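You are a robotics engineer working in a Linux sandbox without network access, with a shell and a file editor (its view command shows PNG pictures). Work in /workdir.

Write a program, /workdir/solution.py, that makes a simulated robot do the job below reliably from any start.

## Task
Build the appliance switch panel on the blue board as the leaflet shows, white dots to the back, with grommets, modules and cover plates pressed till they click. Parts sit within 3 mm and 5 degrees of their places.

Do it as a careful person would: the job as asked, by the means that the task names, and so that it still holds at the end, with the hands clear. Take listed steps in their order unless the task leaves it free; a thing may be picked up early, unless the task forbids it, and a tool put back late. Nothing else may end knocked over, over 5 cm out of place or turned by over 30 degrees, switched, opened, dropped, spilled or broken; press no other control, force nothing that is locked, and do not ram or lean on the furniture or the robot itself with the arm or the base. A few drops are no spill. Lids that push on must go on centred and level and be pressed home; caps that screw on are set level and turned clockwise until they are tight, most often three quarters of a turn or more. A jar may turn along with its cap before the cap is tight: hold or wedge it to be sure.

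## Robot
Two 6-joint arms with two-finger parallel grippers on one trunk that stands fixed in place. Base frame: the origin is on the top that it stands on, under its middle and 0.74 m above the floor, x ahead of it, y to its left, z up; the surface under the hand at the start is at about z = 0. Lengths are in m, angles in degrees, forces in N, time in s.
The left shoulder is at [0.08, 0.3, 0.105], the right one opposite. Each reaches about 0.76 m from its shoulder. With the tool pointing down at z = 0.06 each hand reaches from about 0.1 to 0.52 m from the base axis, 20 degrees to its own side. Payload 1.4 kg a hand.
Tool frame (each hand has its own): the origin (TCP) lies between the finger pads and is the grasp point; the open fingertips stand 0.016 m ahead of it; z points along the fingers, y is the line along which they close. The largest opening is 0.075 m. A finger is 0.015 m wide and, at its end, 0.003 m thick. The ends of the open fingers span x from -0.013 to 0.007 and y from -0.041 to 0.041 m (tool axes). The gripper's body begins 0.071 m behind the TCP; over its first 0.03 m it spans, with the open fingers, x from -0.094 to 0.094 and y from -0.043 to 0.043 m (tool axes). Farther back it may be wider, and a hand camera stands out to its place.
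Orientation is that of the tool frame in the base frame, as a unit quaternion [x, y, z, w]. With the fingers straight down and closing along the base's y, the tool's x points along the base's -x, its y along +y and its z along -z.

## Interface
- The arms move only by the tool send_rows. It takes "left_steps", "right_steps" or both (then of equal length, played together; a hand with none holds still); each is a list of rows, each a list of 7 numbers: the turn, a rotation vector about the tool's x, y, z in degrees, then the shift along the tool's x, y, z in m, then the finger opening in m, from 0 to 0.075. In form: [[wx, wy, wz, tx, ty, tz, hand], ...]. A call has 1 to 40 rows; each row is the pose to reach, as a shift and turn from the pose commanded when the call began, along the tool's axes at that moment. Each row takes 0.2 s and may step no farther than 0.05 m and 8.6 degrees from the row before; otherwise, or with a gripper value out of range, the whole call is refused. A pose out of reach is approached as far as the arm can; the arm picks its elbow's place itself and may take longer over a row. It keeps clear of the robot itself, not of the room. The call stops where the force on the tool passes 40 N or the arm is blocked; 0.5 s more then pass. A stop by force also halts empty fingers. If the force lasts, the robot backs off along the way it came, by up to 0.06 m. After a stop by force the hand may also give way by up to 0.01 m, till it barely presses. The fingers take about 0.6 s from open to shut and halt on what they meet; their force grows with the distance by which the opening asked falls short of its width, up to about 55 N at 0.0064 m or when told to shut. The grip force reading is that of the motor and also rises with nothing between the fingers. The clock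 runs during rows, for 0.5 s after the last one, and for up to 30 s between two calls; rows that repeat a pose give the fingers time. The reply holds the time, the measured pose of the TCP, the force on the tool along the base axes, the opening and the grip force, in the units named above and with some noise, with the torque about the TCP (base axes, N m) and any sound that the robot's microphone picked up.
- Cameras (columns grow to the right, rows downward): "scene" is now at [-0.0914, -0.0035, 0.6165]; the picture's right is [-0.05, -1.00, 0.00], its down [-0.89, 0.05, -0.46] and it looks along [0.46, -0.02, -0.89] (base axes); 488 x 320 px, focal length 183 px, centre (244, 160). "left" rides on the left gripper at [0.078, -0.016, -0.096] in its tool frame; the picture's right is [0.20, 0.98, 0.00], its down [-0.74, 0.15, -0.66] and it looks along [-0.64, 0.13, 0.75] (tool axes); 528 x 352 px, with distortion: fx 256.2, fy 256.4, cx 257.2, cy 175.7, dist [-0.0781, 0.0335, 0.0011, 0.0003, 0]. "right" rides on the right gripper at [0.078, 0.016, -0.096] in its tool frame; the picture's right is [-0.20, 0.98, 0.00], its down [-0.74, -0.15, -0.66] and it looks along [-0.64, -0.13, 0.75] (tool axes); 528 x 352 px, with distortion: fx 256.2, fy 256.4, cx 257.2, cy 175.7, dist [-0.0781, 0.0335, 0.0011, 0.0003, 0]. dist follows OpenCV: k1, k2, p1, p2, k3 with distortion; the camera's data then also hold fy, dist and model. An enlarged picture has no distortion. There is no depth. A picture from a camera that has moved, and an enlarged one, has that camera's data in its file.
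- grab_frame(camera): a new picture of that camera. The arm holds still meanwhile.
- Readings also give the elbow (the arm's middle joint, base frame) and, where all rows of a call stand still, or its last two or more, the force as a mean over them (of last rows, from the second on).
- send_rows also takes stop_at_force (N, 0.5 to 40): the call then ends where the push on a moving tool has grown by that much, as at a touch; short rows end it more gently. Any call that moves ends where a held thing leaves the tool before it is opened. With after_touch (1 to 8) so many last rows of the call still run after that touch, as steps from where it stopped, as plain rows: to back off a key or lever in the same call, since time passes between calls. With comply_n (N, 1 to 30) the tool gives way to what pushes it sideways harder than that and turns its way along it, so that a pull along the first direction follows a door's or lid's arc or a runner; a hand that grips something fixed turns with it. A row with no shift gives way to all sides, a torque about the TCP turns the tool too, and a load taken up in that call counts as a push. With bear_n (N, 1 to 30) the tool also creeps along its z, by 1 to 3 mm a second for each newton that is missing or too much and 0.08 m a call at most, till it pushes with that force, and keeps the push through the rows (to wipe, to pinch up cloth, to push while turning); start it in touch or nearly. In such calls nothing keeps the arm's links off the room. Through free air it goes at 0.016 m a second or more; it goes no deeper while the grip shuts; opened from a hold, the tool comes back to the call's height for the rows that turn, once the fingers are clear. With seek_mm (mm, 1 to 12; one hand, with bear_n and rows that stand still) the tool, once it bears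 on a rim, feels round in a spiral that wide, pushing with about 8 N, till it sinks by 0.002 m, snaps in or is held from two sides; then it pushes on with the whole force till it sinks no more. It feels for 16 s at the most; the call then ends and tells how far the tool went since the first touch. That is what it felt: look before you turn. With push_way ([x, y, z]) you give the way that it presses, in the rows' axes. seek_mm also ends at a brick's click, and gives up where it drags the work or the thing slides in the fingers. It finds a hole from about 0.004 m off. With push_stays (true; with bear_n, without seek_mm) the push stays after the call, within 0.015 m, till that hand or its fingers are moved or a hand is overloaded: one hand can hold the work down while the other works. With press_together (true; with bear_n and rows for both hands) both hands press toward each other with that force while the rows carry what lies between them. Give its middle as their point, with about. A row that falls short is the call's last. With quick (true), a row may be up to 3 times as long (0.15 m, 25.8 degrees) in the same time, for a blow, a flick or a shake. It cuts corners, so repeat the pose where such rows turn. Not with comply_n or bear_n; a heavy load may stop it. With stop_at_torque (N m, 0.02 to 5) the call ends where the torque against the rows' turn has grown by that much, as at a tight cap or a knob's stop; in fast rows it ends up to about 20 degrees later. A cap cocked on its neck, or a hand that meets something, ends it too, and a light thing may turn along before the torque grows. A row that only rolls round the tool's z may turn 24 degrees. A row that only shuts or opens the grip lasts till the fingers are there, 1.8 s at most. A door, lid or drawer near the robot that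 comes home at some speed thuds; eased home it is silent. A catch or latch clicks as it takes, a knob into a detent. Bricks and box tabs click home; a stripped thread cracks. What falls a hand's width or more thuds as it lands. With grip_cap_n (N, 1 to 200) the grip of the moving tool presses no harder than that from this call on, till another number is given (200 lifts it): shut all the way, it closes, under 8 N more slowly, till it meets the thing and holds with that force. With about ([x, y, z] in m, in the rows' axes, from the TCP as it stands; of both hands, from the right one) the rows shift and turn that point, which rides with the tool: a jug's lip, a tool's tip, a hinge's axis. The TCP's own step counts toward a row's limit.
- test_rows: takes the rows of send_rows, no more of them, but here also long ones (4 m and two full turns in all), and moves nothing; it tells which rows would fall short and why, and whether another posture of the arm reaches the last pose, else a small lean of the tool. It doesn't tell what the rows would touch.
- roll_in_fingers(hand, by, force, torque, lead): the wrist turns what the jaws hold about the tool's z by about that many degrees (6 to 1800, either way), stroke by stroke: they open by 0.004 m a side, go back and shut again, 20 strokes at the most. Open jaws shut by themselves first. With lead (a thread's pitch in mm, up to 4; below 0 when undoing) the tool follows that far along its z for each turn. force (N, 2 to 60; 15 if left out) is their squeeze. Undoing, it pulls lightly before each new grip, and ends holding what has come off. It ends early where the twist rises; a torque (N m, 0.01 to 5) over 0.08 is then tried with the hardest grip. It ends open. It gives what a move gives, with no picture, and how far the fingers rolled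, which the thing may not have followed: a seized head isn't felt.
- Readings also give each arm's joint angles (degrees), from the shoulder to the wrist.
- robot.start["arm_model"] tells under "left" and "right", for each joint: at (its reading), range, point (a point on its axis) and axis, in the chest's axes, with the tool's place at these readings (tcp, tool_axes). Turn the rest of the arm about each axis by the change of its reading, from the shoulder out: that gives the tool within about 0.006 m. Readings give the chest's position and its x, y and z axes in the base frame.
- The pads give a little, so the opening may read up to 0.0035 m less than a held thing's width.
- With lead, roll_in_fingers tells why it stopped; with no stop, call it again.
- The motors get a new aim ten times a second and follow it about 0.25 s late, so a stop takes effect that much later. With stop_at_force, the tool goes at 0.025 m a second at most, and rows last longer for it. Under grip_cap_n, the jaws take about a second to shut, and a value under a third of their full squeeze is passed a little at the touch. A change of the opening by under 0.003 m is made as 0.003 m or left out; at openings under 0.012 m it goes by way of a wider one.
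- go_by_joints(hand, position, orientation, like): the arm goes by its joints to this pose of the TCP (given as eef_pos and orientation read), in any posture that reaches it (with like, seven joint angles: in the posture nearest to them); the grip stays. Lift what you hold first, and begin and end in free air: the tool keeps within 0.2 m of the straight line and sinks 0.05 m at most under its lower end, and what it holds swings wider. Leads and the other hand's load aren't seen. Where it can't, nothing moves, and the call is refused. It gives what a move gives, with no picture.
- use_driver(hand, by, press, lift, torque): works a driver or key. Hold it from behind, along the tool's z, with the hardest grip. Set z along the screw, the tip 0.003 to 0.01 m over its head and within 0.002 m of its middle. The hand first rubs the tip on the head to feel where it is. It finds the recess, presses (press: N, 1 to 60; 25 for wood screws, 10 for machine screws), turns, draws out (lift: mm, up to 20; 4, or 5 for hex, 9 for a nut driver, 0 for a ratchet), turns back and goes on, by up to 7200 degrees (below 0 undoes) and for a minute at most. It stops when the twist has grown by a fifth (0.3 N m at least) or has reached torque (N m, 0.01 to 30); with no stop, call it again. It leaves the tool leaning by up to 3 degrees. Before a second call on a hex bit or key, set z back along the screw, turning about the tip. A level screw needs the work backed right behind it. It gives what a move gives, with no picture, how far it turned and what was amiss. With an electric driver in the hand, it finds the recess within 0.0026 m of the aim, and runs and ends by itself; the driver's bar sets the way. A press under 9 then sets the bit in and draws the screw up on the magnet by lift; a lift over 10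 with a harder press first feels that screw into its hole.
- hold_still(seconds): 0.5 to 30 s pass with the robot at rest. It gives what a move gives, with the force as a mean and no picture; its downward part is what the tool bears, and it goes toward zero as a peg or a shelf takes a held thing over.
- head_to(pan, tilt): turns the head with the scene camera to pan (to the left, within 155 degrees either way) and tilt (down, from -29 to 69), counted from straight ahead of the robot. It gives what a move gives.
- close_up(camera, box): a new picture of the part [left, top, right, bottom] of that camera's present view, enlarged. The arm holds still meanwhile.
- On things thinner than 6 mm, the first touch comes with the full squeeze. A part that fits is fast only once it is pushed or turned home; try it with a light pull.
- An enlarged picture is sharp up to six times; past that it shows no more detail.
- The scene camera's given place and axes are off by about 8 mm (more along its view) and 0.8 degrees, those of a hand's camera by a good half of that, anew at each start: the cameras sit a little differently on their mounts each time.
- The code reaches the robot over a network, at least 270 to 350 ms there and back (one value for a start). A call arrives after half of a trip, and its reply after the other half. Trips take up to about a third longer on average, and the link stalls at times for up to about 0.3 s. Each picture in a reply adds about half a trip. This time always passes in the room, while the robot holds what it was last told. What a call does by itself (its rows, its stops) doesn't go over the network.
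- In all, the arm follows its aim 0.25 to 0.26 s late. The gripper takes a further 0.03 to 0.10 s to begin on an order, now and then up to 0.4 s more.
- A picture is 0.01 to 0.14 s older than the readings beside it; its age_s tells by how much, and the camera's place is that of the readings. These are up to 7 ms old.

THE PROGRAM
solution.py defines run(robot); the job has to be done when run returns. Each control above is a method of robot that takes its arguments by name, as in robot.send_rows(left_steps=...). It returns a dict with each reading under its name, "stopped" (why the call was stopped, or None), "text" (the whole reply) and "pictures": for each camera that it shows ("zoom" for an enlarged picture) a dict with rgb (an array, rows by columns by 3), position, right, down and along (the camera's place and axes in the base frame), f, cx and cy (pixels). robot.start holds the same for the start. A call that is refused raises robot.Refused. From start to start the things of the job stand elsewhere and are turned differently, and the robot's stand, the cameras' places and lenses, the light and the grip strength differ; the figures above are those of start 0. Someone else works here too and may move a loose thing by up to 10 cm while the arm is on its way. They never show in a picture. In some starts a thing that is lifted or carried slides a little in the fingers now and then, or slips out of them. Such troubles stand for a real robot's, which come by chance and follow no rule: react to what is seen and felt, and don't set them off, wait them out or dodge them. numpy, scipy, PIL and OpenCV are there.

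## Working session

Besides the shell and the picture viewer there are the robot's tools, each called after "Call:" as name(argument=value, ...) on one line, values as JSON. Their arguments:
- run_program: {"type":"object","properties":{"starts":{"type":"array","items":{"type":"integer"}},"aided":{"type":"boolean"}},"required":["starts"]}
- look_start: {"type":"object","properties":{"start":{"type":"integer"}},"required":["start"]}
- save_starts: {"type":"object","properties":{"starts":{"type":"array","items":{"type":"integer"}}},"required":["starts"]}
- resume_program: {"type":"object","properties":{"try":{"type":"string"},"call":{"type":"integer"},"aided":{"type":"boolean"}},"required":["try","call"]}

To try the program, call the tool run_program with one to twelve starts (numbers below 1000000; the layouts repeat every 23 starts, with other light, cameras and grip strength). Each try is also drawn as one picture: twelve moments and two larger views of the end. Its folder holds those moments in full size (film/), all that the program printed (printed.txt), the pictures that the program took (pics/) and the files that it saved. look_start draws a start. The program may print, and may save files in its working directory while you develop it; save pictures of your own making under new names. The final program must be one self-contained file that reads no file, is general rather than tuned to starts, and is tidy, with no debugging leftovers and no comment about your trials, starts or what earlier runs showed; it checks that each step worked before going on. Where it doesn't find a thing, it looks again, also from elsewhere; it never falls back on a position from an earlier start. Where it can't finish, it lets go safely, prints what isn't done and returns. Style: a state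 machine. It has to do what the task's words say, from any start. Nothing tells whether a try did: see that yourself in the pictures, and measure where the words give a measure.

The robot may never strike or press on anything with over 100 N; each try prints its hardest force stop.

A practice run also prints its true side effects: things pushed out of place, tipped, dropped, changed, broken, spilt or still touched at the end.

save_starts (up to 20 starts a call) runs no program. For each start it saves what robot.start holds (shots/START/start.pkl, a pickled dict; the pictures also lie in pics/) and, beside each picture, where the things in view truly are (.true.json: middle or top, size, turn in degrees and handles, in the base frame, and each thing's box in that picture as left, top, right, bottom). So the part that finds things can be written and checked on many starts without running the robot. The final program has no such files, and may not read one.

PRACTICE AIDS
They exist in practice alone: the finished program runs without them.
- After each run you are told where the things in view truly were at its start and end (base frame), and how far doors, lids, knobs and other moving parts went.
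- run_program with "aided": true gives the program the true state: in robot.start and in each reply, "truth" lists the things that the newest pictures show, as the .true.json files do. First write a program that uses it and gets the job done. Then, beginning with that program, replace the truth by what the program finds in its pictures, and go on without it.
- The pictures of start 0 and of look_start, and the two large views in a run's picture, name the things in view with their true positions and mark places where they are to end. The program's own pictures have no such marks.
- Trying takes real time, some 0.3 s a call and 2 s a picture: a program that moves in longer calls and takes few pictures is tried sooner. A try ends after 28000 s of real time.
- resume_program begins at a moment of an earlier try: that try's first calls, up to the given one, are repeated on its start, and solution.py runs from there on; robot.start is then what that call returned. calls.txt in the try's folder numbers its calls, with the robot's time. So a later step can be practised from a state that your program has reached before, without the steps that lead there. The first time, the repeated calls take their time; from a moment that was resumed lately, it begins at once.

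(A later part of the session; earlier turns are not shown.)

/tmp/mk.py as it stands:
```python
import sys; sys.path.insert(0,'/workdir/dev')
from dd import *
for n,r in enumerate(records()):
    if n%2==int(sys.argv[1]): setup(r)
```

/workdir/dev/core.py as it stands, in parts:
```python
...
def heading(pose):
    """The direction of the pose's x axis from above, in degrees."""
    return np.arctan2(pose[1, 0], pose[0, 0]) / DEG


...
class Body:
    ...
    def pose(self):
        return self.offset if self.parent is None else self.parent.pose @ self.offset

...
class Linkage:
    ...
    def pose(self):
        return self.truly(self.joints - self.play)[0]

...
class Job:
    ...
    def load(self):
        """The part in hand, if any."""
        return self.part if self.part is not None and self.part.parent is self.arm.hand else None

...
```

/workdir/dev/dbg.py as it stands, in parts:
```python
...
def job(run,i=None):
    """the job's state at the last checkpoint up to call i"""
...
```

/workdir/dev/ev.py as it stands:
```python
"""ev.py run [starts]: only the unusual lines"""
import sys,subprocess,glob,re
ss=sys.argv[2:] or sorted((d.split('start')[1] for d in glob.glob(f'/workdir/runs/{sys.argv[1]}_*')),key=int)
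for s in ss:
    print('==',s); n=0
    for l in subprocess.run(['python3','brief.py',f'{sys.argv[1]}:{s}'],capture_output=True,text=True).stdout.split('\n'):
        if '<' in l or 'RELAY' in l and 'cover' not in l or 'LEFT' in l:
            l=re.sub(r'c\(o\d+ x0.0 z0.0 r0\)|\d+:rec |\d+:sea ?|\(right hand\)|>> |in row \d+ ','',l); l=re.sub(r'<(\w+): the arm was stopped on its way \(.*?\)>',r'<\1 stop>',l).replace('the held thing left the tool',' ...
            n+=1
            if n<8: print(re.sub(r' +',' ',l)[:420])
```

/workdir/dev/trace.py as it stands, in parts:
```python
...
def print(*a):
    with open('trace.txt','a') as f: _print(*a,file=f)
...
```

Call:
run_program(starts=[23,27,28,29,31,35,40,37,38,39,41,42])

```text
start 23: the program ran to its end; ended at 1051 s after 1672 calls; force stops 0; side effects: none; picture: runs/029_start23/film.png
truly, at the start (base frame, m): blue mounting board middle [0.323, -0.138, 0.033], turned -93.0 degrees; grid yoke middle [0.131, 0.005, 0.004], turned -109.0 degrees; grid yoke middle [0.287, 0.116, 0.004], turned -114.0 degrees; brown fuse carrier middle [0.158, -0.27, 0.011], turned -90.0 degrees; black fuse carrier middle [0.151, -0.201, 0.011], turned -94.0 degrees; red fuse carrier middle [0.227, -0.284, 0.011], turned -89.0 degrees; brass cover plate middle [0.406, 0.078, 0.008], turned -84.0 degrees; cable grommet middle [0.5, -0.19, 0.008], turned -88.0 degrees; brass cover plate middle [0.496, 0.121, 0.008], turned -90.0 degrees; red switch module middle [0.401, -0.344, 0.019], turned -95.0 degrees; green switch module middle [0.293, -0.283, 0.019], turned -110.0 degrees; blue switch module middle [0.475, -0.418, 0.019], turned -118.0 degrees; yellow switch module middle [0.286, -0.397,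 0.019], turned -88.0 degrees; grey blank module middle [0.405, -0.278, 0.018], turned -84.0 degrees; white fuse module middle [0.336, -0.347, 0.018], turned -92.0 degrees; white fuse module middle [0.373, -0.428, 0.018], turned -101.0 degrees
truly, at the end (base frame, m): blue mounting board middle [0.323, -0.138, 0.033], turned -93.0 degrees; grid yoke middle [0.131, 0.005, 0.004], turned -109.0 degrees; grid yoke middle [0.287, 0.116, 0.004], turned -114.0 degrees; brown fuse carrier middle [0.158, -0.27, 0.011], turned -90.0 degrees; black fuse carrier middle [0.151, -0.201, 0.011], turned -94.0 degrees; red fuse carrier middle [0.227, -0.284, 0.011], turned -89.0 degrees; brass cover plate middle [0.406, 0.078, 0.008], turned -84.0 degrees; cable grommet middle [0.363, -0.14, 0.026], turned -120.0 degrees; brass cover plate middle [0.496, 0.121, 0.008], turned -90.0 degrees; red switch module middle [0.401, -0.344, 0.019], turned -95.0 degrees; green switch module middle [0.293, -0.283, 0.019], turned -110.0 degrees; blue switch module middle [0.475, -0.418, 0.019], turned -118.0 degrees; yellow switch module middle [0.286, -0.397, 0.019], turned -88.0 degrees; grey blank module middle [0.405, -0.278, 0.018], turned -84.0 degrees; white fuse module middle [0.336, -0.347, 0.018], turned -92.0 degrees; white fuse module middle [0.373, -0.428, 0.018], turned -101.0 degrees
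fitted 1 calls 1672

start 27: the program ran to its end; ended at 1403 s after 894 calls; force stops 1, the hardest at 40 N; side effects: none; picture: runs/029_start27/film.png
truly, at the start (base frame, m): blue mounting board middle [0.362, -0.135, 0.033], turned -89.0 degrees; grid yoke middle [0.173, -0.013, 0.004], turned -126.0 degrees; grid yoke middle [0.308, 0.063, 0.004], turned -76.0 degrees; black fuse carrier middle [0.114, -0.177, 0.011], turned -93.0 degrees; red fuse carrier middle [0.172, -0.343, 0.011], turned -126.0 degrees; cable grommet middle [0.24, -0.445, 0.008], turned -113.0 degrees; brass cover plate middle [0.405, 0.1, 0.008], turned -97.0 degrees; cable grommet middle [0.474, -0.297, 0.008], turned -105.0 degrees; brass cover plate middle [0.49, 0.075, 0.008], turned -90.0 degrees; red switch module middle [0.413, -0.342, 0.019], turned -110.0 degrees; green switch module middle [0.194, -0.212, 0.019], turned -91.0 degrees; blue switch module middle [0.479, -0.443, 0.019], turned -73.0 degrees; yellow switch module middle [0.324, -0.391, 0.019], turned -95.0 degrees; grey blank module middle [0.386, -0.277, 0.018], turned -85.0 degrees; white fuse module middle [0.315, -0.336, 0.018], turned -61.0 degrees; white fuse module middle [0.4, -0.419, 0.018], turned -96.0 degrees
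truly, at the end (base frame, m): blue mounting board middle [0.362, -0.135, 0.033], turned -89.0 degrees; brown fuse carrier middle [0.322, -0.121, 0.078], turned -89.0 degrees; black fuse carrier middle [0.323, -0.15, 0.078], turned -89.0 degrees; red fuse carrier middle [0.323, -0.177, 0.078], turned -88.0 degrees; brass cover plate middle [0.402, -0.134, 0.064], turned -89.0 degrees; brass cover plate middle [0.322, -0.135, 0.064], turned -89.0 degrees; red switch module middle [0.402, -0.092, 0.063], turned -88.0 degrees; green switch module middle [0.402, -0.12, 0.063], turned -88.0 degrees; blue switch module middle [0.402, -0.148, 0.063], turned -88.0 degrees; yellow switch module middle [0.403, -0.176, 0.063], turned -88.0 degrees; grey blank module middle [0.322, -0.093, 0.062], turned -88.0 degrees; white fuse module middle [0.322, -0.121, 0.062], turned -89.0 degrees; white fuse module middle [0.323, -0.177, 0.062], turned -89.0 degrees; white fuse module middle [0.322, -0.149, 0.062], turned -89.0 degrees; walnut parquet block middle [0.23, 0.3, 0.009], turned -90.0 degrees; black sample frame middle [0.326, 0.54, 0.018], turned -90.0 degrees
fitted 17 calls 894

start 28: the program ran to its end; ended at 1333 s after 862 calls; force stops 0; side effects: none; picture: runs/029_start28/film.png
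truly, at the start (base frame, m): blue mounting board middle [0.359, -0.126, 0.033], turned -89.0 degrees; grid yoke middle [0.135, 0.02, 0.004], turned -92.0 degrees; grid yoke middle [0.263, 0.066, 0.004], turned -89.0 degrees; black fuse carrier middle [0.142, -0.175, 0.011], turned -86.0 degrees; red fuse carrier middle [0.243, -0.334, 0.011], turned -118.0 degrees; cable grommet middle [0.125, -0.442, 0.008], turned -82.0 degrees; brass cover plate middle [0.396, 0.08, 0.008], turned -81.0 degrees; cable grommet middle [0.454, -0.292, 0.008], turned -62.0 degrees; brass cover plate middle [0.518, 0.082, 0.008], turned -109.0 degrees; red switch module middle [0.375, -0.338, 0.019], turned -108.0 degrees; green switch module middle [0.302, -0.269, 0.019], turned -102.0 degrees; blue switch module middle [0.291, -0.501, 0.019], turned -71.0 degrees; yellow switch module middle [0.29, -0.395, 0.019], turned -75.0 degrees; grey blank module middle [0.395, -0.276, 0.018], turned -82.0 degrees; white fuse module middle [0.311, -0.317, 0.018], turned -95.0 degrees; white fuse module middle [0.386, -0.421, 0.018], turned -109.0 degrees
truly, at the end (base frame, m): blue mounting board middle [0.359, -0.126, 0.033], turned -89.0 degrees; brown fuse carrier middle [0.319, -0.113, 0.078], turned -89.0 degrees; black fuse carrier middle [0.319, -0.141, 0.078], turned -88.0 degrees; red fuse carrier middle [0.32, -0.169, 0.078], turned -88.0 degrees; brass cover plate middle [0.399, -0.125, 0.064], turned -88.0 degrees; brass cover plate middle [0.319, -0.127, 0.064], turned -89.0 degrees; red switch module middle [0.398, -0.083, 0.063], turned -88.0 degrees; green switch module middle [0.398, -0.111, 0.063], turned -88.0 degrees; blue switch module middle [0.399, -0.139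, 0.063], turned -88.0 degrees; yellow switch module middle [0.4, -0.167, 0.063], turned -88.0 degrees; grey blank module middle [0.318, -0.085, 0.062], turned -89.0 degrees; white fuse module middle [0.318, -0.113, 0.062], turned -89.0 degrees; white fuse module middle [0.32, -0.169, 0.062], turned -89.0 degrees; white fuse module middle [0.319, -0.141, 0.062], turned -89.0 degrees; walnut parquet block middle [0.23, 0.3, 0.009], turned -90.0 degrees; black sample frame middle [0.326, 0.54, 0.018], turned -90.0 degrees
fitted 17 calls 862

start 29: the program ran to its end; ended at 1045 s after 596 calls; force stops 0; side effects: none; picture: runs/029_start29/film.png
truly, at the start (base frame, m): blue mounting board middle [0.35, -0.135, 0.033], turned -98.0 degrees; grid yoke middle [0.132, -0.037, 0.004], turned -92.0 degrees; grid yoke middle [0.251, 0.099, 0.004], turned -75.0 degrees; black fuse carrier middle [0.148, -0.177, 0.011], turned -105.0 degrees; red fuse carrier middle [0.235, -0.285, 0.011], turned -115.0 degrees; cable grommet middle [0.204, -0.355, 0.008], turned -117.0 degrees; brass cover plate middle [0.392, 0.122, 0.008], turned -95.0 degrees; cable grommet middle [0.504, -0.255, 0.008], turned -102.0 degrees; brass cover plate middle [0.478, 0.117, 0.008], turned -93.0 degrees; red switch module middle [0.431, -0.339, 0.019], turned -81.0 degrees; green switch module middle [0.315, -0.296, 0.019], turned -93.0 degrees; blue switch module middle [0.478, -0.446, 0.019], turned -65.0 degrees; yellow switch module middle [0.306, -0.408, 0.019], turned -85.0 degrees; grey blank module middle [0.404, -0.292, 0.018], turned -87.0 degrees; white fuse module middle [0.305, -0.35, 0.018], turned -102.0 degrees; white fuse module middle [0.388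, -0.432, 0.018], turned -100.0 degrees
truly, at the end (base frame, m): blue mounting board middle [0.35, -0.135, 0.033], turned -98.0 degrees; grid yoke middle [0.389, -0.14, 0.06], turned -98.0 degrees; grid yoke middle [0.311, -0.128, 0.06], turned -98.0 degrees; black fuse carrier middle [0.148, -0.177, 0.011], turned -105.0 degrees; red fuse carrier middle [0.235, -0.285, 0.011], turned -115.0 degrees; brass cover plate middle [0.392, 0.122, 0.008], turned -95.0 degrees; brass cover plate middle [0.478, 0.117, 0.008], turned -93.0 degrees; red switch module middle [0.434, -0.313, 0.013], turned -53.0 degrees; green switch module middle [0.315, -0.296, 0.019], turned -93.0 degrees; blue switch module middle [0.478, -0.446, 0.019], turned -65.0 degrees; yellow switch module middle [0.306, -0.408, 0.019], turned -85.0 degrees; grey blank module middle [0.4, -0.286, 0.018], turned -75.0 degrees; white fuse module middle [0.305, -0.35, 0.018], turned -102.0 degrees; white fuse module middle [0.388, -0.432, 0.018], turned -100.0 degrees; white fuse module middle [0.401, -0.483, 0.018], turned -95.0 degrees; walnut parquet block middle [0.23, 0.3, 0.009], turned -90.0 degrees
fitted 4 calls 596

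start 31: the program ran to its end; ended at 1353 s after 866 calls; force stops 0; side effects: none; picture: runs/029_start31/film.png
truly, at the start (base frame, m): blue mounting board middle [0.328, -0.128, 0.033], turned -95.0 degrees; grid yoke middle [0.148, 0.075, 0.004], turned -61.0 degrees; grid yoke middle [0.294, 0.106, 0.004], turned -111.0 degrees; black fuse carrier middle [0.138, -0.239, 0.011], turned -105.0 degrees; brass cover plate middle [0.396, 0.081, 0.008], turned -90.0 degrees; cable grommet middle [0.473, -0.27, 0.008], turned -87.0 degrees; brass cover plate middle [0.49, 0.075, 0.008], turned -90.0 degrees; red switch module middle [0.386, -0.331, 0.019], turned -94.0 degrees; green switch module middle [0.307, -0.28, 0.019], turned -78.0 degrees; blue switch module middle [0.477, -0.441, 0.019], turned -87.0 degrees; yellow switch module middle [0.307, -0.404, 0.019], turned -84.0 degrees; grey blank module middle [0.387, -0.279, 0.018], turned -89.0 degrees; white fuse module middle [0.303, -0.351, 0.018], turned -86.0 degrees; white fuse module middle [0.496, -0.338, 0.018], turned -76.0 degrees; white fuse module middle [0.396, -0.496, 0.018], turned -120.0 degrees; oak parquet block middle [0.37, 0.3, 0.009], turned -90.0 degrees
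truly, at the end (base frame, m): blue mounting board middle [0.328, -0.128, 0.033], turned -95.0 degrees; brown fuse carrier middle [0.29, -0.11, 0.078], turned -94.0 degrees; black fuse carrier middle [0.287, -0.137, 0.078], turned -95.0 degrees; red fuse carrier middle [0.284, -0.165, 0.078], turned -95.0 degrees; brass cover plate middle [0.368, -0.131, 0.064], turned -95.0 degrees; brass cover plate middle [0.288, -0.124, 0.064], turned -95.0 degrees; red switch module middle [0.372, -0.09, 0.063], turned -95.0 degrees; green switch module middle [0.369, -0.117, 0.063], turned -95.0 degrees; blue switch module middle [0.366, -0.145, 0.063], turned -95.0 degrees; yellow switch module middle [0.364, -0.173, 0.063], turned -95.0 degrees; grey blank module middle [0.292, -0.082, 0.062], turned -95.0 degrees; white fuse module middle [0.289, -0.11, 0.062], turned -95.0 degrees; white fuse module middle [0.284, -0.166, 0.062], turned -95.0 degrees; white fuse module middle [0.287, -0.138, 0.062], turned -96.0 degrees; walnut parquet block middle [0.23, 0.3, 0.009], turned -90.0 degrees; black sample frame middle [0.326, 0.54, 0.018], turned -90.0 degrees
fitted 17 calls 866

start 35: the program ran to its end; ended at 1291 s after 792 calls; force stops 1, the hardest at 40 N; side effects: none; picture: runs/029_start35/film.png
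truly, at the start (base frame, m): blue mounting board middle [0.308, -0.125, 0.033], turned -93.0 degrees; grid yoke middle [0.157, 0.082, 0.004], turned -70.0 degrees; grid yoke middle [0.308, 0.12, 0.004], turned -97.0 degrees; black fuse carrier middle [0.145, -0.241, 0.011], turned -103.0 degrees; red fuse carrier middle [0.233, -0.264, 0.011], turned -87.0 degrees; cable grommet middle [0.234, -0.327, 0.008], turned -90.0 degrees; brass cover plate middle [0.403, 0.099, 0.008], turned -100.0 degrees; cable grommet middle [0.467, -0.202, 0.008], turned -81.0 degrees; brass cover plate middle [0.496, 0.003, 0.008], turned -91.0 degrees; red switch module middle [0.426, -0.34, 0.019], turned -90.0 degrees; green switch module middle [0.301, -0.288, 0.019], turned -89.0 degrees; blue switch module middle [0.398, -0.472, 0.019], turned -124.0 degrees; yellow switch module middle [0.292, -0.388, 0.019], turned -82.0 degrees; grey blank module middle [0.398, -0.284, 0.018], turned -70.0 degrees; white fuse module middle [0.321, -0.333, 0.018], turned -96.0 degrees; white fuse module middle [0.365, -0.382, 0.018], turned -85.0 degrees
truly, at the end (base frame, m): blue mounting board middle [0.308, -0.125, 0.033], turned -92.0 degrees; grid yoke middle [0.268, -0.124, 0.06], turned -93.0 degrees; brown fuse carrier middle [0.268, -0.11, 0.078], turned -91.0 degrees; black fuse carrier middle [0.267, -0.137, 0.078], turned -92.0 degrees; red fuse carrier middle [0.265, -0.165, 0.078], turned -94.0 degrees; brass cover plate middle [0.348, -0.127, 0.064], turned -93.0 degrees; brass cover plate middle [0.268, -0.124, 0.064], turned -93.0 degrees; red switch module middle [0.349, -0.085, 0.063], turned -92.0 degrees; green switch module middle [0.348, -0.113, 0.063], turned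 -91.0 degrees; blue switch module middle [0.347, -0.141, 0.063], turned -92.0 degrees; yellow switch module middle [0.346, -0.169, 0.063], turned -92.0 degrees; grey blank module middle [0.269, -0.082, 0.062], turned -92.0 degrees; white fuse module middle [0.268, -0.11, 0.062], turned -93.0 degrees; white fuse module middle [0.267, -0.138, 0.062], turned -93.0 degrees; white fuse module middle [0.266, -0.166, 0.062], turned -94.0 degrees; walnut parquet block middle [0.23, 0.3, 0.009], turned -90.0 degrees
fitted 17 calls 792

start 40: the program ran to its end; ended at 1430 s after 888 calls; force stops 0; side effects: none; picture: runs/029_start40/film.png
truly, at the start (base frame, m): blue mounting board middle [0.346, -0.088, 0.033], turned -86.0 degrees; grid yoke middle [0.171, 0.109, 0.004], turned -106.0 degrees; grid yoke middle [0.277, 0.162, 0.004], turned -101.0 degrees; brown fuse carrier middle [0.286, -0.374, 0.011], turned -109.0 degrees; black fuse carrier middle [0.208, -0.24, 0.011], turned -67.0 degrees; red fuse carrier middle [0.119, -0.201, 0.011], turned -80.0 degrees; brass cover plate middle [0.392, 0.16, 0.008], turned -91.0 degrees; cable grommet middle [0.453, -0.241, 0.008], turned -99.0 degrees; brass cover plate middle [0.487, 0.134, 0.008], turned -91.0 degrees; red switch module middle [0.404, -0.298, 0.019], turned -68.0 degrees; green switch module middle [0.296, -0.242, 0.019], turned -80.0 degrees; yellow switch module middle [0.179, -0.299, 0.019], turned -119.0 degrees; grey blank module middle [0.372, -0.237, 0.018], turned -109.0 degrees; white fuse module middle [0.308, -0.302, 0.018], turned -83.0 degrees; white fuse module middle [0.43, -0.375, 0.018], turned -98.0 degrees; white fuse module middle [0.364, -0.404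, 0.018], turned -109.0 degrees
truly, at the end (base frame, m): blue mounting board middle [0.346, -0.088, 0.033], turned -86.0 degrees; brown fuse carrier middle [0.305, -0.077, 0.078], turned -85.0 degrees; black fuse carrier middle [0.306, -0.104, 0.078], turned -86.0 degrees; red fuse carrier middle [0.309, -0.132, 0.078], turned -87.0 degrees; brass cover plate middle [0.385, -0.086, 0.064], turned -87.0 degrees; brass cover plate middle [0.306, -0.091, 0.064], turned -86.0 degrees; red switch module middle [0.383, -0.044, 0.063], turned -86.0 degrees; green switch module middle [0.385, -0.072, 0.063], turned -86.0 degrees; blue switch module middle [0.386, -0.1, 0.063], turned -86.0 degrees; yellow switch module middle [0.388, -0.128, 0.063], turned -86.0 degrees; grey blank module middle [0.303, -0.049, 0.062], turned -86.0 degrees; white fuse module middle [0.305, -0.077, 0.062], turned -86.0 degrees; white fuse module middle [0.308, -0.133, 0.062], turned -86.0 degrees; white fuse module middle [0.307, -0.105, 0.062], turned -86.0 degrees; walnut parquet block middle [0.23, 0.35, 0.009], turned -90.0 degrees; green glass shade middle [0.165, -0.645, 0.06], turned -90.0 degrees
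fitted 17 calls 888

start 37: the program ran to its end; ended at 1665 s after 1037 calls; force stops 3, the hardest at 41 N; side effects: none; picture: runs/029_start37/film.png
truly, at the start (base frame, m): blue mounting board middle [0.325, -0.143, 0.033], turned -88.0 degrees; grid yoke middle [0.152, 0.004, 0.004], turned -98.0 degrees; grid yoke middle [0.289, 0.09, 0.004], turned -115.0 degrees; brown fuse carrier middle [0.306, -0.441, 0.011], turned -98.0 degrees; black fuse carrier middle [0.134, -0.239, 0.011], turned -64.0 degrees; cable grommet middle [0.139, -0.452, 0.008], turned -62.0 degrees; brass cover plate middle [0.414, 0.102, 0.008], turned -90.0 degrees; cable grommet middle [0.504, -0.171, 0.008], turned -59.0 degrees; brass cover plate middle [0.496, 0.08, 0.008], turned -85.0 degrees; red switch module middle [0.446, -0.356, 0.019], turned -56.0 degrees; green switch module middle [0.301, -0.284, 0.019], turned -86.0 degrees; blue switch module middle [0.431, -0.446, 0.019], turned -94.0 degrees; yellow switch module middle [0.294, -0.386, 0.019], turned -95.0 degrees; grey blank module middle [0.398, -0.3, 0.018], turned -92.0 degrees; white fuse module middle [0.33, -0.333, 0.018], turned -98.0 degrees; white fuse module middle [0.362, -0.401, 0.018], turned -101.0 degrees
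truly, at the end (base frame, m): blue mounting board middle [0.325, -0.143, 0.033], turned -88.0 degrees; brown fuse carrier middle [0.284, -0.13, 0.078], turned -86.0 degrees; black fuse carrier middle [0.285, -0.159, 0.078], turned -89.0 degrees; red fuse carrier middle [0.286, -0.187, 0.078], turned -88.0 degrees; brass cover plate middle [0.364, -0.142, 0.064], turned -88.0 degrees; brass cover plate middle [0.285, -0.144, 0.064], turned -88.0 degrees; red switch module middle [0.363, -0.1, 0.063], turned -87.0 degrees; green switch module middle [0.364, -0.128, 0.063], turned -87.0 degrees; blue switch module middle [0.365, -0.156, 0.063], turned -88.0 degrees; yellow switch module middle [0.366, -0.184, 0.063], turned -88.0 degrees; grey blank module middle [0.283, -0.102, 0.062], turned -87.0 degrees; white fuse module middle [0.284, -0.13, 0.062], turned -87.0 degrees; white fuse module middle [0.286, -0.186, 0.062], turned -88.0 degrees; white fuse module middle [0.285, -0.158, 0.062], turned -89.0 degrees; walnut parquet block middle [0.23, 0.3, 0.009], turned -90.0 degrees; black sample frame middle [0.326, 0.54, 0.018], turned -90.0 degrees
fitted 17 calls 1037

start 38: the program ran to its end; ended at 1501 s after 953 calls; force stops 0; side effects: none; picture: runs/029_start38/film.png
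truly, at the start (base frame, m): blue mounting board middle [0.316, -0.14, 0.033], turned -86.0 degrees; grid yoke middle [0.213, 0.119, 0.004], turned -101.0 degrees; grid yoke middle [0.307, 0.091, 0.004], turned -84.0 degrees; brown fuse carrier middle [0.141, -0.267, 0.011], turned -128.0 degrees; black fuse carrier middle [0.136, -0.193, 0.011], turned -101.0 degrees; brass cover plate middle [0.41, 0.062, 0.008], turned -93.0 degrees; cable grommet middle [0.481, -0.211, 0.008], turned -87.0 degrees; brass cover plate middle [0.49, 0.075, 0.008], turned -90.0 degrees; red switch module middle [0.404, -0.333, 0.019], turned -86.0 degrees; green switch module middle [0.32, -0.279, 0.019], turned -87.0 degrees; blue switch module middle [0.412, -0.453, 0.019], turned -86.0 degrees; yellow switch module middle [0.32, -0.39, 0.019], turned -95.0 degrees; grey blank module middle [0.383, -0.285, 0.018], turned -90.0 degrees; white fuse module middle [0.324, -0.34, 0.018], turned -82.0 degrees; white fuse module middle [0.421, -0.406, 0.018], turned -79.0 degrees; white fuse module middle [0.328, -0.456, 0.018], turned -103.0 degrees
truly, at the end (base frame, m): blue mounting board middle [0.316, -0.14, 0.033], turned -86.0 degrees; grid yoke middle [0.356, -0.137, 0.06], turned -86.0 degrees; grid yoke middle [0.276, -0.143, 0.06], turned -86.0 degrees; brown fuse carrier middle [0.274, -0.13, 0.078], turned -85.0 degrees; black fuse carrier middle [0.277, -0.158, 0.078], turned -84.0 degrees; red fuse carrier middle [0.279, -0.186, 0.078], turned -85.0 degrees; brass cover plate middle [0.414, -0.017, 0.021], turned -79.0 degrees; brass cover plate middle [0.49, 0.075, 0.008], turned -90.0 degrees; red switch module middle [0.352, -0.095, 0.063], turned -85.0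 degrees; green switch module middle [0.354, -0.123, 0.063], turned -85.0 degrees; blue switch module middle [0.357, -0.151, 0.063], turned -86.0 degrees; yellow switch module middle [0.359, -0.179, 0.063], turned -85.0 degrees; grey blank module middle [0.272, -0.102, 0.062], turned -86.0 degrees; white fuse module middle [0.275, -0.13, 0.062], turned -85.0 degrees; white fuse module middle [0.279, -0.185, 0.062], turned -85.0 degrees; white fuse module middle [0.277, -0.158, 0.062], turned -85.0 degrees
fitted 15 calls 953

start 39: the program ran to its end; ended at 1366 s after 921 calls; force stops 0; side effects: none; picture: runs/029_start39/film.png
truly, at the start (base frame, m): blue mounting board middle [0.331, -0.134, 0.033], turned -99.0 degrees; grid yoke middle [0.109, 0.035, 0.004], turned -70.0 degrees; grid yoke middle [0.26, 0.112, 0.004], turned -101.0 degrees; black fuse carrier middle [0.143, -0.228, 0.011], turned -90.0 degrees; red fuse carrier middle [0.171, -0.308, 0.011], turned -106.0 degrees; cable grommet middle [0.144, -0.448, 0.008], turned -122.0 degrees; brass cover plate middle [0.399, 0.107, 0.008], turned -91.0 degrees; cable grommet middle [0.509, -0.2, 0.008], turned -91.0 degrees; brass cover plate middle [0.484, 0.123, 0.008], turned -93.0 degrees; red switch module middle [0.466, -0.354, 0.019], turned -99.0 degrees; green switch module middle [0.3, -0.294, 0.019], turned -89.0 degrees; blue switch module middle [0.394, -0.497, 0.019], turned -84.0 degrees; yellow switch module middle [0.377, -0.344, 0.019], turned -73.0 degrees; grey blank module middle [0.389, -0.288, 0.018], turned -92.0 degrees; white fuse module middle [0.31, -0.366, 0.018], turned -99.0 degrees; white fuse module middle [0.438, -0.415, 0.018],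 turned -113.0 degrees
truly, at the end (base frame, m): blue mounting board middle [0.326, -0.138, 0.033], turned -98.0 degrees; brown fuse carrier middle [0.288, -0.118, 0.078], turned -97.0 degrees; black fuse carrier middle [0.284, -0.146, 0.078], turned -97.0 degrees; red fuse carrier middle [0.28, -0.174, 0.078], turned -97.0 degrees; brass cover plate middle [0.365, -0.144, 0.064], turned -98.0 degrees; brass cover plate middle [0.286, -0.132, 0.064], turned -98.0 degrees; red switch module middle [0.372, -0.102, 0.063], turned -98.0 degrees; green switch module middle [0.368, -0.13, 0.063], turned -98.0 degrees; blue switch module middle [0.363, -0.158, 0.063], turned -98.0 degrees; yellow switch module middle [0.359, -0.185, 0.063], turned -98.0 degrees; grey blank module middle [0.292, -0.091, 0.062], turned -98.0 degrees; white fuse module middle [0.288, -0.118, 0.062], turned -98.0 degrees; white fuse module middle [0.28, -0.174, 0.062], turned -97.0 degrees; white fuse module middle [0.284, -0.146, 0.062], turned -97.0 degrees; walnut parquet block middle [0.23, 0.3, 0.009], turned -90.0 degrees; black sample frame middle [0.326, 0.54, 0.018], turned -90.0 degrees
fitted 17 calls 921

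start 41: the program ran to its end; ended at 1548 s after 904 calls; force stops 0; side effects: none; picture: runs/029_start41/film.png
truly, at the start (base frame, m): blue mounting board middle [0.312, -0.099, 0.033], turned -86.0 degrees; grid yoke middle [0.126, 0.062, 0.004], turned -87.0 degrees; grid yoke middle [0.231, 0.151, 0.004], turned -86.0 degrees; brown fuse carrier middle [0.345, -0.239, 0.011], turned -90.0 degrees; black fuse carrier middle [0.149, -0.198, 0.011], turned -108.0 degrees; red fuse carrier middle [0.163, -0.272, 0.011], turned -91.0 degrees; brass cover plate middle [0.397, 0.143, 0.008], turned -86.0 degrees; cable grommet middle [0.462, -0.155, 0.008], turned -84.0 degrees; brass cover plate middle [0.49, 0.112, 0.008], turned -95.0 degrees; red switch module middle [0.391, -0.296, 0.019], turned -102.0 degrees; green switch module middle [0.294, -0.242, 0.019], turned -90.0 degrees; blue switch module middle [0.317, -0.455, 0.019], turned -82.0 degrees; yellow switch module middle [0.291, -0.34, 0.019], turned -80.0 degrees; grey blank module middle [0.405, -0.246, 0.018], turned -89.0 degrees; white fuse module middle [0.291, -0.289, 0.018], turned -97.0 degrees; white fuse module middle [0.491, -0.292, 0.018], turned -80.0 degrees
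truly, at the end (base frame, m): blue mounting board middle [0.309, -0.099, 0.033], turned -87.0 degrees; brown fuse carrier middle [0.268, -0.088, 0.078], turned -85.0 degrees; black fuse carrier middle [0.27, -0.116, 0.078], turned -86.0 degrees; red fuse carrier middle [0.271, -0.143, 0.078], turned -86.0 degrees; brass cover plate middle [0.349, -0.097, 0.064], turned -87.0 degrees; brass cover plate middle [0.269, -0.101, 0.064], turned -87.0 degrees; red switch module middle [0.346, -0.055, 0.063], turned -87.0 degrees; green switch module middle [0.348, -0.083, 0.063], turned -87.0 degrees; blue switch module middle [0.349, -0.111, 0.063], turned -86.0 degrees; yellow switch module middle [0.351, -0.139, 0.063], turned -86.0 degrees; grey blank module middle [0.266, -0.059, 0.062], turned -87.0 degrees; white fuse module middle [0.268, -0.087, 0.062], turned -86.0 degrees; white fuse module middle [0.271, -0.143, 0.062], turned -86.0 degrees; white fuse module middle [0.269, -0.115, 0.062], turned -86.0 degrees; walnut parquet block middle [0.23, 0.35, 0.009], turned -90.0 degrees; walnut parquet block middle [0.3, 0.35, 0.009], turned -90.0 degrees
fitted 17 calls 904

start 42: the program ran to its end; ended at 1353 s after 824 calls; force stops 0; side effects: none; picture: runs/029_start42/film.png
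truly, at the start (base frame, m): blue mounting board middle [0.319, -0.219, 0.033], turned -91.0 degrees; grid yoke middle [0.124, -0.097, 0.004], turned -53.0 degrees; grid yoke middle [0.299, -0.011, 0.004], turned -82.0 degrees; brown fuse carrier middle [0.345, -0.555, 0.011], turned -53.0 degrees; black fuse carrier middle [0.251, -0.358, 0.011], turned -103.0 degrees; cable grommet middle [0.277, -0.572, 0.008], turned -120.0 degrees; brass cover plate middle [0.406, 0.013, 0.008], turned -83.0 degrees; cable grommet middle [0.487, -0.398, 0.008], turned -92.0 degrees; brass cover plate middle [0.496, -0.018, 0.008], turned -86.0 degrees; red switch module middle [0.419, -0.438, 0.019], turned -60.0 degrees; green switch module middle [0.311, -0.356, 0.019], turned -92.0 degrees; blue switch module middle [0.443, -0.498, 0.019], turned -94.0 degrees; yellow switch module middle [0.323, -0.505, 0.019], turned -104.0 degrees; grey blank module middle [0.489, -0.27, 0.018], turned -127.0 degrees; white fuse module middle [0.289, -0.447, 0.018], turned -109.0 degrees; white fuse module middle [0.383, -0.497, 0.018], turned -90.0 degrees
truly, at the end (base frame, m): blue mounting board middle [0.318, -0.219, 0.033], turned -91.0 degrees; grid yoke middle [0.359, -0.22, 0.06], turned -91.0 degrees; grid yoke middle [0.279, -0.218, 0.06], turned -91.0 degrees; brown fuse carrier middle [0.278, -0.205, 0.078], turned -90.0 degrees; black fuse carrier middle [0.279, -0.232, 0.078], turned -90.0 degrees; red fuse carrier middle [0.277, -0.26, 0.078], turned -90.0 degrees; brass cover plate middle [0.358, -0.22, 0.064], turned -91.0 degrees; brass cover plate middle [0.278, -0.218, 0.064], turned -91.0 degrees; red switch module middle [0.359, -0.178, 0.063], turned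 -90.0 degrees; green switch module middle [0.359, -0.206, 0.063], turned -90.0 degrees; blue switch module middle [0.358, -0.234, 0.063], turned -90.0 degrees; yellow switch module middle [0.358, -0.262, 0.063], turned -90.0 degrees; grey blank module middle [0.279, -0.176, 0.062], turned -90.0 degrees; white fuse module middle [0.279, -0.204, 0.062], turned -90.0 degrees; white fuse module middle [0.278, -0.232, 0.062], turned -91.0 degrees; white fuse module middle [0.278, -0.26, 0.062], turned -90.0 degrees
fitted 17 calls 824
```

```bash
cd /workdir/dev && python3 ev.py 029 23 29 38; export OMP_NUM_THREADS=1; (python3 /tmp/mk.py 0 >/tmp/mk0.log 2>&1 &) ; (python3 /tmp/mk.py 1 > /tmp/mk1.log 2>&1 &)
```

```text
== 23
190 black grommet at [ 119. -364. 0.] side -75 lean 19 RELAY <193 OOR: row 1 (row 1: the arm would meet the robot's body; short by 0.004 m and 0.0 degrees)> <APPROACH: the fingers meet something at the black grommet> 
340 black grommet at [ 494. -186. -0.] side 119 c(o25 x0.1 z-0.9 r0) 357:ali.... 371:ins (-0.1 -0.1 1.3) SNAP F13 <CHOOSE: no black grommet is in reach> <CHOOSE: no black grommet is in reach> <CHOOSE: no black grommet is in reach> <CHOOSE: no black grommet is in reach> <CHOOSE: no black grommet is in reach> <CHOOSE: no black grommet is in reach> <CHOOSE: no black grommet is in reach> <CHOOSE: no black grommet is in r
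== 29
146 steel yoke at [125. -33. 0.] c(o49 x0.2 z-0.7 r0) <163 stopped : LEFT-TOOL> <CARRY stop> <RECOVER: the steel yoke has slipped out> 
170 steel yoke at [123. -33. 0.] c(o49 x-1.1 z-0.6 r0) 187:ali... 195:ins (-0.2 0.1 0.0) F5 <204 stopped : LEFT-TOOL> (-0.1 0.1 -0.1)
207 steel yoke at [243. 105. -0.] c(o49 x-0.6 z-0.1 r0) <220 stopped : LEFT-TOOL> <CARRY stop> <RECOVER: the steel yoke has slipped out> 
257 red switch at [ 430. -332. 0.] c(o38 x0.6 z-0.8 r3) <272 stopped : LEFT-TOOL> <CARRY stop> <RECOVER: the red switch has slipped out> <missing ['red switch']> <CHOOSE: no red switch is in reach> <missing ['red switch']> <CHOOSE: no red switch is in reach> <missing ['red switch']> <CHOOSE: no red switch is in reach> <missing ['red switch']> <CHOOSE: no red switch is in reach> <missing ['red switch']> <CHOOSE: no re
== 38
74 black grommet at [ 193. -437. -0.] c(o25 x0.2 z-0.2 r0) 88:ali... 96:ins (2.1 0.3 6.4) <INSERT: the black grommet has jammed> 107:ali.... 119:ins (0.4 -0.4 1.7) SNAP F22
173 steel yoke at [207. 124. -0.] lean 6 c(o50 x-0.7 z-0.2 r0) 187:ali... 191:ins (0.1 0.7 0.1) F6 <203 stopped : LEFT-TOOL> (-0.0 0.2 0.1)
206 steel yoke at [301. 97. 0.] lean 6 <APPROACH: the steel yoke is not where it was> 
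216 steel yoke at [333. 150. -0.] lean 18 c(o49 x-0.4 z0.3 r0) 230:ali... 234:ins (0.3 0.0 -0.0) F6 <242 stopped : LEFT-TOOL> (0.0 -0.1 0.1)
536 white fuse at [ 422. -398. -0.] c(o35 x-0.8 z1.2 r0) 554:ali... 559:ins (-0.2 0.1 1.4) SNAP F23 <574 stopped : LEFT-TOOL>
586 brown carrier at [ 138. -264. 0.] side -90 lean 29 RELAY c(o18 x-0.0 z0.2 r0) 603:set 
700 red carrier at [ 141. -310. -0.] side 180 lean 37 RELAY c(o28 x0.7 z0.5 r0) 715:set 
```

```bash
cd /workdir/dev && python3 ev.py 029 27 28 31 35 37 39 40 41 42
```

```text
== 27
210 red switch at [ 408. -347. 0.] c(o35 x0.6 z0.8 r0) 230:ali... 240:ins (0.4 0.5 1.7) SNAP F27 <262 stopped : LEFT-TOOL>
408 grey blank at [ 381. -281. -0.] <APPROACH: the grey blank is not where it was> 
460 white fuse at [ 310. -339. 0.] side 180 lean 10 <471 stopped : the force on the tool passed its limit at 40 N (the readings are from after the stop)> <GRASP: the white fuse does not come up> 476:ali... 487:ins (0.5 0.4 2.2) SNAP F23
669 black carrier at [ 110. -179. -0.] side -90 c(o18 x-0.1 z-0.5 r0) 684:ali... 692:ins (0.7 -0.5 0.6) F6 <705 stopped : LEFT-TOOL> (0.6 -0.3 0.1)
709 red carrier at [ 167. -345. -0.] c(o28 x0.6 z-0.2 r0) 726:ali..... 750:ins (-0.8 -1.5 12.6) <INSERT: the red carrier has jammed> 760:ali... 767:ins (0.6 0.3 0.8) F5 (0.5 0.3 0.2)
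== 28
385 grey blank at [ 384. -272. -0.] <APPROACH: the grey blank is not where it was> 
584 brown carrier at [ 132. -370. -0.] side -90 lean 29 RELAY c(o18 x0.0 z-1.0 r0) 601:set 
609 brown carrier at [ 240. -420. 0.] lean 10 c(o28 x-0.4 z-0.8 r0) 625:ali.... 635:ins (0.1 -0.2 0.5) F5 <646 stopped : LEFT-TOOL> (0.5 0.0 0.1)
650 black carrier at [ 130. -172. -0.] lean 10 c(o28 x-0.2 z-0.1 r1) 667:ali... 674:ins (0.1 0.1 0.0) F5 <684 stopped : LEFT-TOOL> (0.2 -0.0 -0.0)
== 31
173 steel yoke at [295. 102. -0.] lean 6 c(o49 x0.8 z-0.8 r0) 190:ali... 194:ins (-0.1 -0.4 -0.1) F7 <202 stopped : LEFT-TOOL> (0.0 -0.1 -0.0)
541 brown carrier at [ 163. -422. 0.] c(o28 x-0.6 z0.5 r0) 556:ali..... 573:ins (-0.6 -0.0 0.4) F7 <582 stopped : LEFT-TOOL> (0.1 0.1 0.2)
644 red carrier at [ 137. -314. -0.] side 180 lean 37 RELAY c(o28 x-0.5 z-0.0 r0) 664:set 
803 brass cover at [361. 60. 0.] lean 6 820:ali... 825:ins (1.6 -0.0 11.0) <INSERT: the brass cover has jammed> 837:ali... 845:ins (0.5 -0.1 0.5) SNAP F19 863:fin
== 35
210 red switch at [ 421. -341. 0.] c(o35 x0.8 z0.8 r0) 225:ali... 230:ins (-0.2 0.5 1.2) SNAP F22 <247 stopped : LEFT-TOOL>
288 blue switch at [ 393. -472. 0.] 304:ali... 309:ins (0.1 0.2 1.3) SNAP F18 <322 stopped : LEFT-TOOL>
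462 white fuse at [ 360. -381. -0.] <471 stopped : the force on the tool passed its limit at 40 N (the readings are from after the stop)> <GRASP: the white fuse does not come up> 476:ali... 482:ins (-0.0 -0.0 1.6) SNAP F26
709 brass cover at [491. 5. -0.] side 180 lean 10 738:ali... 746:ins (1.1 0.8 12.4) <INSERT: the brass cover has jammed> 757:ali... 762:ins (0.9 0.3 12.2) <INSERT: the brass cover has jammed> 771:ali... 776:ins (-0.5 -0.1 1.3) SNAP F14 789:fin
== 37
176 steel yoke at [281. 87. -0.] c(o50 x0.2 z-0.9 r0) 193:ali.... 201:ins (-0.8 -0.1 -0.1) F4 <210 stopped : LEFT-TOOL> (-0.5 0.1 -0.2)
213 red switch at [ 434. -358. 0.] side 180 lean 10 <222 stopped : the force on the tool passed its limit at 40 N (the readings are from after the stop)> c(o35 x-0.1 z0.8 r1) 229:ali... 234:ins (-0.2 0.0 1.4) SNAP F23 <250 OOR: row 1 (row 1: the arm can't take that pose from this posture; short by 0.0 m and 4.0 degrees)>
255 green switch at [ 289. -286. -0.] c(o35 x0.8 z0.3 r0) 276:ali... 284:ins (0.8 0.7 1.8) POP <299 stopped : the force on the tool passed its limit at 41 N (the readings are from after the stop)> <PRESS: the green switch does not click> 305:ali. 309:ali... 316:ins (-0.3 0.5 0.9) SNAP F18
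500 white fuse at [ 293. -491. 0.] side 180 <515 stopped : the force on the tool passed its limit at 40 N (the readings are from after the stop)> c(o35 x-0.2 z0.3 r1) 523:ali... 529:ins (0.5 0.3 2.1) SNAP F28
632 black carrier at [ 121. -241. -0.] side -90 lean 19 RELAY 647:set 
728 brass cover at [401. 101. 0.] lean 18 c(o58 x0.8 z-0.7 r0) 751:ali.... 765:ins (0.5 -0.0 1.1) SNAP F17 POP <CHECK: the brass cover is not home>
781 brass cover at [ 352. -144. 56.] c(o58 x0.4 z-0.3 r0) 801:ali... 807:ins (0.2 0.0 1.0) SNAP F16 POP <CHECK: the brass cover is not home>
== 39
182 steel yoke at [251. 116. 0.] lean 6 c(o49 x-0.2 z-0.9 r0) <199 stopped : LEFT-TOOL> <CARRY stop> <RECOVER: the steel yoke has slipped out> 
507 white fuse at [ 310. -361. -0.] c(o35 x0.4 z0.1 r1) 522:ali... 531:ins (0.1 -0.2 1.5) SNAP F18 <547 stopped : LEFT-TOOL>
549 white fuse at [ 299. -468. 0.] side 180 lean 19 c(o41 x0.6 z-1.2 r1) 564:ali... 570:ins (-0.9 0.5 2.9) SNAP F27 <586 stopped : LEFT-TOOL>
662 brown carrier at [ 133. -361. -0.] side -90 lean 37 RELAY c(o18 x-0.0 z-0.7 r0) 676:set 
767 red carrier at [ 169. -305. -0.] lean 10 c(o28 x0.8 z-0.3 r0) 781:ali... 786:ins (-1.5 -0.2 11.7) <INSERT: the red carrier has jammed> 795:ali... 800:ins (0.6 -0.1 0.5) F5 (-0.4 -0.1 -0.0)
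== 40
155 steel yoke at [163. 106. 0.] c(o49 x1.1 z-0.2 r0) 180:ali... 185:ins (0.2 -0.3 0.0) F4 <194 stopped : LEFT-TOOL> (0.1 -0.2 0.0)
197 steel yoke at [271. 157. 0.] lean 11 <APPROACH: the steel yoke is not where it was> 
207 steel yoke at [213. 142. -0.] lean 11 c(o49 x-0.2 z0.3 r0) 221:ali... 225:ins (-0.2 -0.1 -0.1) F7 <233 stopped : LEFT-TOOL> (-0.5 -0.1 0.1)
288 green switch at [ 281. -247. 0.] c(o41 x1.1 z-0.9 r0) 301:ali... 307:ins (-0.4 -0.2 1.9) SNAP F19 <324 stopped : LEFT-TOOL>
327 blue switch at [ 250. -460. 0.] c(o41 x0.7 z-1.6 r0) 343:ali... 348:ins (-0.2 -0.2 1.8) SNAP F25 <363 stopped : LEFT-TOOL>
827 brass cover at [271. 120. 0.] lean 6 c(o58 x0.2 z0.1 r0) 851:ali... 856:ins (0.4 0.2 10.8) <INSERT: the brass cover has jammed> 865:ali... 871:ins (0.2 -0.4 0.8) SNAP F20 885:fin
== 41
145 steel yoke at [133. 64. -0.] c(o49 x0.4 z-0.3 r0) 162:ali... 170:ins (-0.1 0.6 0.3) F5 <178 stopped : LEFT-TOOL> (-0.1 0.2 0.1)
312 blue switch at [ 324. -454. 0.] side 180 c(o35 x-2.5 z1.7 r1) 331:ali... 338:ins (-0.2 0.7 1.7) SNAP F20 <357 stopped : LEFT-TOOL>
359 yellow switch at [ 298. -340. 0.] <APPROACH: the yellow switch is not where it was> 
415 grey blank at [ 412. -245. -0.] c(o41 x0.4 z-1.5 r1) 431:ali... 436:ins (0.3 0.8 2.2) SNAP F21 <453 stopped : LEFT-TOOL>
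579 brown carrier at [ 351. -239. 0.] c(o28 x-0.4 z0.2 r1) 605:ali.... 624:ins (-0.3 -0.3 0.8) F5 <635 stopped : LEFT-TOOL> (0.3 -0.0 0.4)
== 42
616 black carrier at [ 252. -356. -0.] c(o28 x-0.8 z-0.5 r1) 631:ali... 639:ins (-0.3 -0.9 11.3) <INSERT: the black carrier has jammed> 648:ali.... 659:ins (1.1 -0.8 11.2) <INSERT: the black carrier has jammed> 668:ali.... 677:ins (-0.2 0.7 -0.1) F5 (0.3 0.0 0.0)
```

```bash
cd /workdir/dev && python3 brief.py 029:23 0 420 | cut -c1-700 | head -12; python3 - <<'E'
from dbg import *
J=job('029:23',345)
for t in J.world.things: print(t,np.r_[t.pose[:3,3],heading(t.pose)].round(),t.found)
print(J.fitter.linkage.base, J.fitter.linkage.errors.round(3))
st,L=load('029_start23')
import collections
print(collections.Counter((n,t) for n,k,r,t in L))
for i in list(range(40,190,12)): print(i,L[i][0],len(L[i][1].get('right_steps',[])),L[i][2]['text'][:200])
E
python3 brief.py 029:38 700 960 | cut -c1-500 | tail -4
```

```text
 0:pre 2:sea
190 black grommet at [ 119. -364. 0.] side -75 lean 19 RELAY <>> 193 OOR: row 1 (row 1: the arm would meet the robot's body; short by 0.004 m and 0.0 degrees)> <APPROACH: the fingers meet something at the black grommet> 194:rec 195:sea
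340 black grommet at [ 494. -186. -0.] side 119 c(o25 x0.1 z-0.9 r0) 357:ali.... 371:ins (-0.1 -0.1 1.3) SNAP F13 <CHOOSE: no black grommet is in reach>
slate board [ 317. -135.    0.  -93.] True
white leaflet [ 545. -131.    0.  -90.] True
black grommet [ 494. -186.   -0. -180.] True
black grommet [ 118. -364.    0. -179.] True
steel yoke [ 123.    7.   -0. -108.] True
steel yoke [ 280.  119.    0. -113.] True
red switch [ 396. -341.    0.  -94.] True
green switch [ 288. -280.    0. -109.] True
blue switch [ 470. -415.   -0. -118.] True
yellow switch [ 282. -394.    0.  -88.] True
grey blank [ 400. -274.   -0.  -83.] True
white fuse [ 332. -344.    0.  -92.] True
white fuse [ 324. -488.   -0.  -93.] True
white fuse [ 369. -424.   -0. -101.] True
brown carrier [ 153. -268.    0.  -90.] True
black carrier [ 145. -199.   -0.  -94.] True
red carrier [ 222. -282.   -0.  -89.] True
brass cover [399.  82.   0. -83.] True
brass cover [489. 125.  -0. -90.] True
[  59.9 -300.1    0. ] [[ 0.   -0.    0.    0.02 -0.01  0.02]
 [-0.    0.    0.    0.    0.   -0.  ]
 [-0.   -0.01  0.   -0.18 -0.44  0.01]
 [ 0.   -0.01  0.   -0.99  0.56 -0.27]]
Counter({('test_rows', 'choose'): 1569, ('close_up', 'search'): 30, ('send_rows', 'recover'): 10, ('send_rows', 'align'): 10, ('send_rows', 'approach'): 9, ('send_rows', 'search'): 7, ('test_rows', 'search'): 5, ('close_up', 'approach'): 4, ('close_up', 'align'): 4, ('send_rows', 'press'): 4, ('send_rows', 'release'): 4, ('send_rows', 'insert'): 3, ('send_rows', 'prepare'): 2, ('test_rows', 'approach'): 2, ('send_rows', 'grasp'): 2, ('send_rows', 'carry'): 2, ('close_up', 'grasp'): 1, ('test_rows', 'carry'): 1, ('close_up', 'insert'): 1, ('test_rows', 'finish'): 1, ('send_rows', 'finish'): 1})
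40 close_up 0 0.95 times; it has an f, cx and cy of its own
52 test_rows 14 right hand would fall short: row 10, 11, 12, 13, 14 (row 10: the arm would meet the robot's body; short by 0.009 m and 0.0 degrees; no clear posture reaches the last pose from here; it does with the t
64 test_rows 14 right hand would fall short: row 12, 13 (row 12: the arm would meet the robot's body; short by 0.019 m and 0.0 degrees; another posture of the arm reaches the last pose)
76 test_rows 14 right hand would fall short: row 12, 13 (row 12: the arm would meet the robot's body; short by 0.023 m and 0.0 degrees; another posture of the arm reaches the last pose)
88 test_rows 14 right hand would fall short: row 12 (row 12: the arm would meet the robot's body; short by 0.018 m and 0.0 degrees; another posture of the arm reaches the last pose)
100 test_rows 14 right hand would fall short: row 11, 12, 13 (row 11: the arm would meet the robot's body; short by 0.004 m and 0.0 degrees; another posture of the arm reaches the last pose)
112 test_rows 14 right hand would fall short: row 12 (row 12: the arm would meet the robot's body; short by 0.014 m and 0.0 degrees; another posture of the arm reaches the last pose)
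124 test_rows 14 right hand would fall short: row 10, 11, 12, 13, 14 (row 10: the arm would meet the robot's body; short by 0.007 m and 0.0 degrees; no clear posture reaches the last pose from here; it does with the t
136 test_rows 14 every row is in reach
148 test_rows 14 right hand would fall short: row 11, 12, 13, 14 (row 11: the arm would meet the robot's body; short by 0.016 m and 0.0 degrees; no clear posture reaches the last pose from here; it does with the tool 
160 test_rows 14 right hand would fall short: row 12, 13 (row 12: the arm would meet the robot's body; short by 0.016 m and 0.0 degrees; another posture of the arm reaches the last pose)
172 test_rows 14 right hand would fall short: row 9, 10, 11, 12, 13, 14 (row 9: the arm would meet the robot's body; short by 0.006 m and 0.0 degrees; no clear posture reaches the last pose from here)
184 test_rows 14 every row is in reach
898 brass cover at [405. -7. 1.] <APPROACH: the brass cover is not where it was> 902:rec 903:sea
920 brass cover at [405. -5. 1.] <APPROACH: the brass cover is not where it was> 924:rec 925:sea
932 brass cover at [405. -7. 2.] lean 6 <APPROACH: the brass cover is not where it was> 936:rec 937:sea
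947 brass cover at [405. -7. 1.] <APPROACH: the brass cover is not where it was> 951:rec 951:giv 951:fin
```

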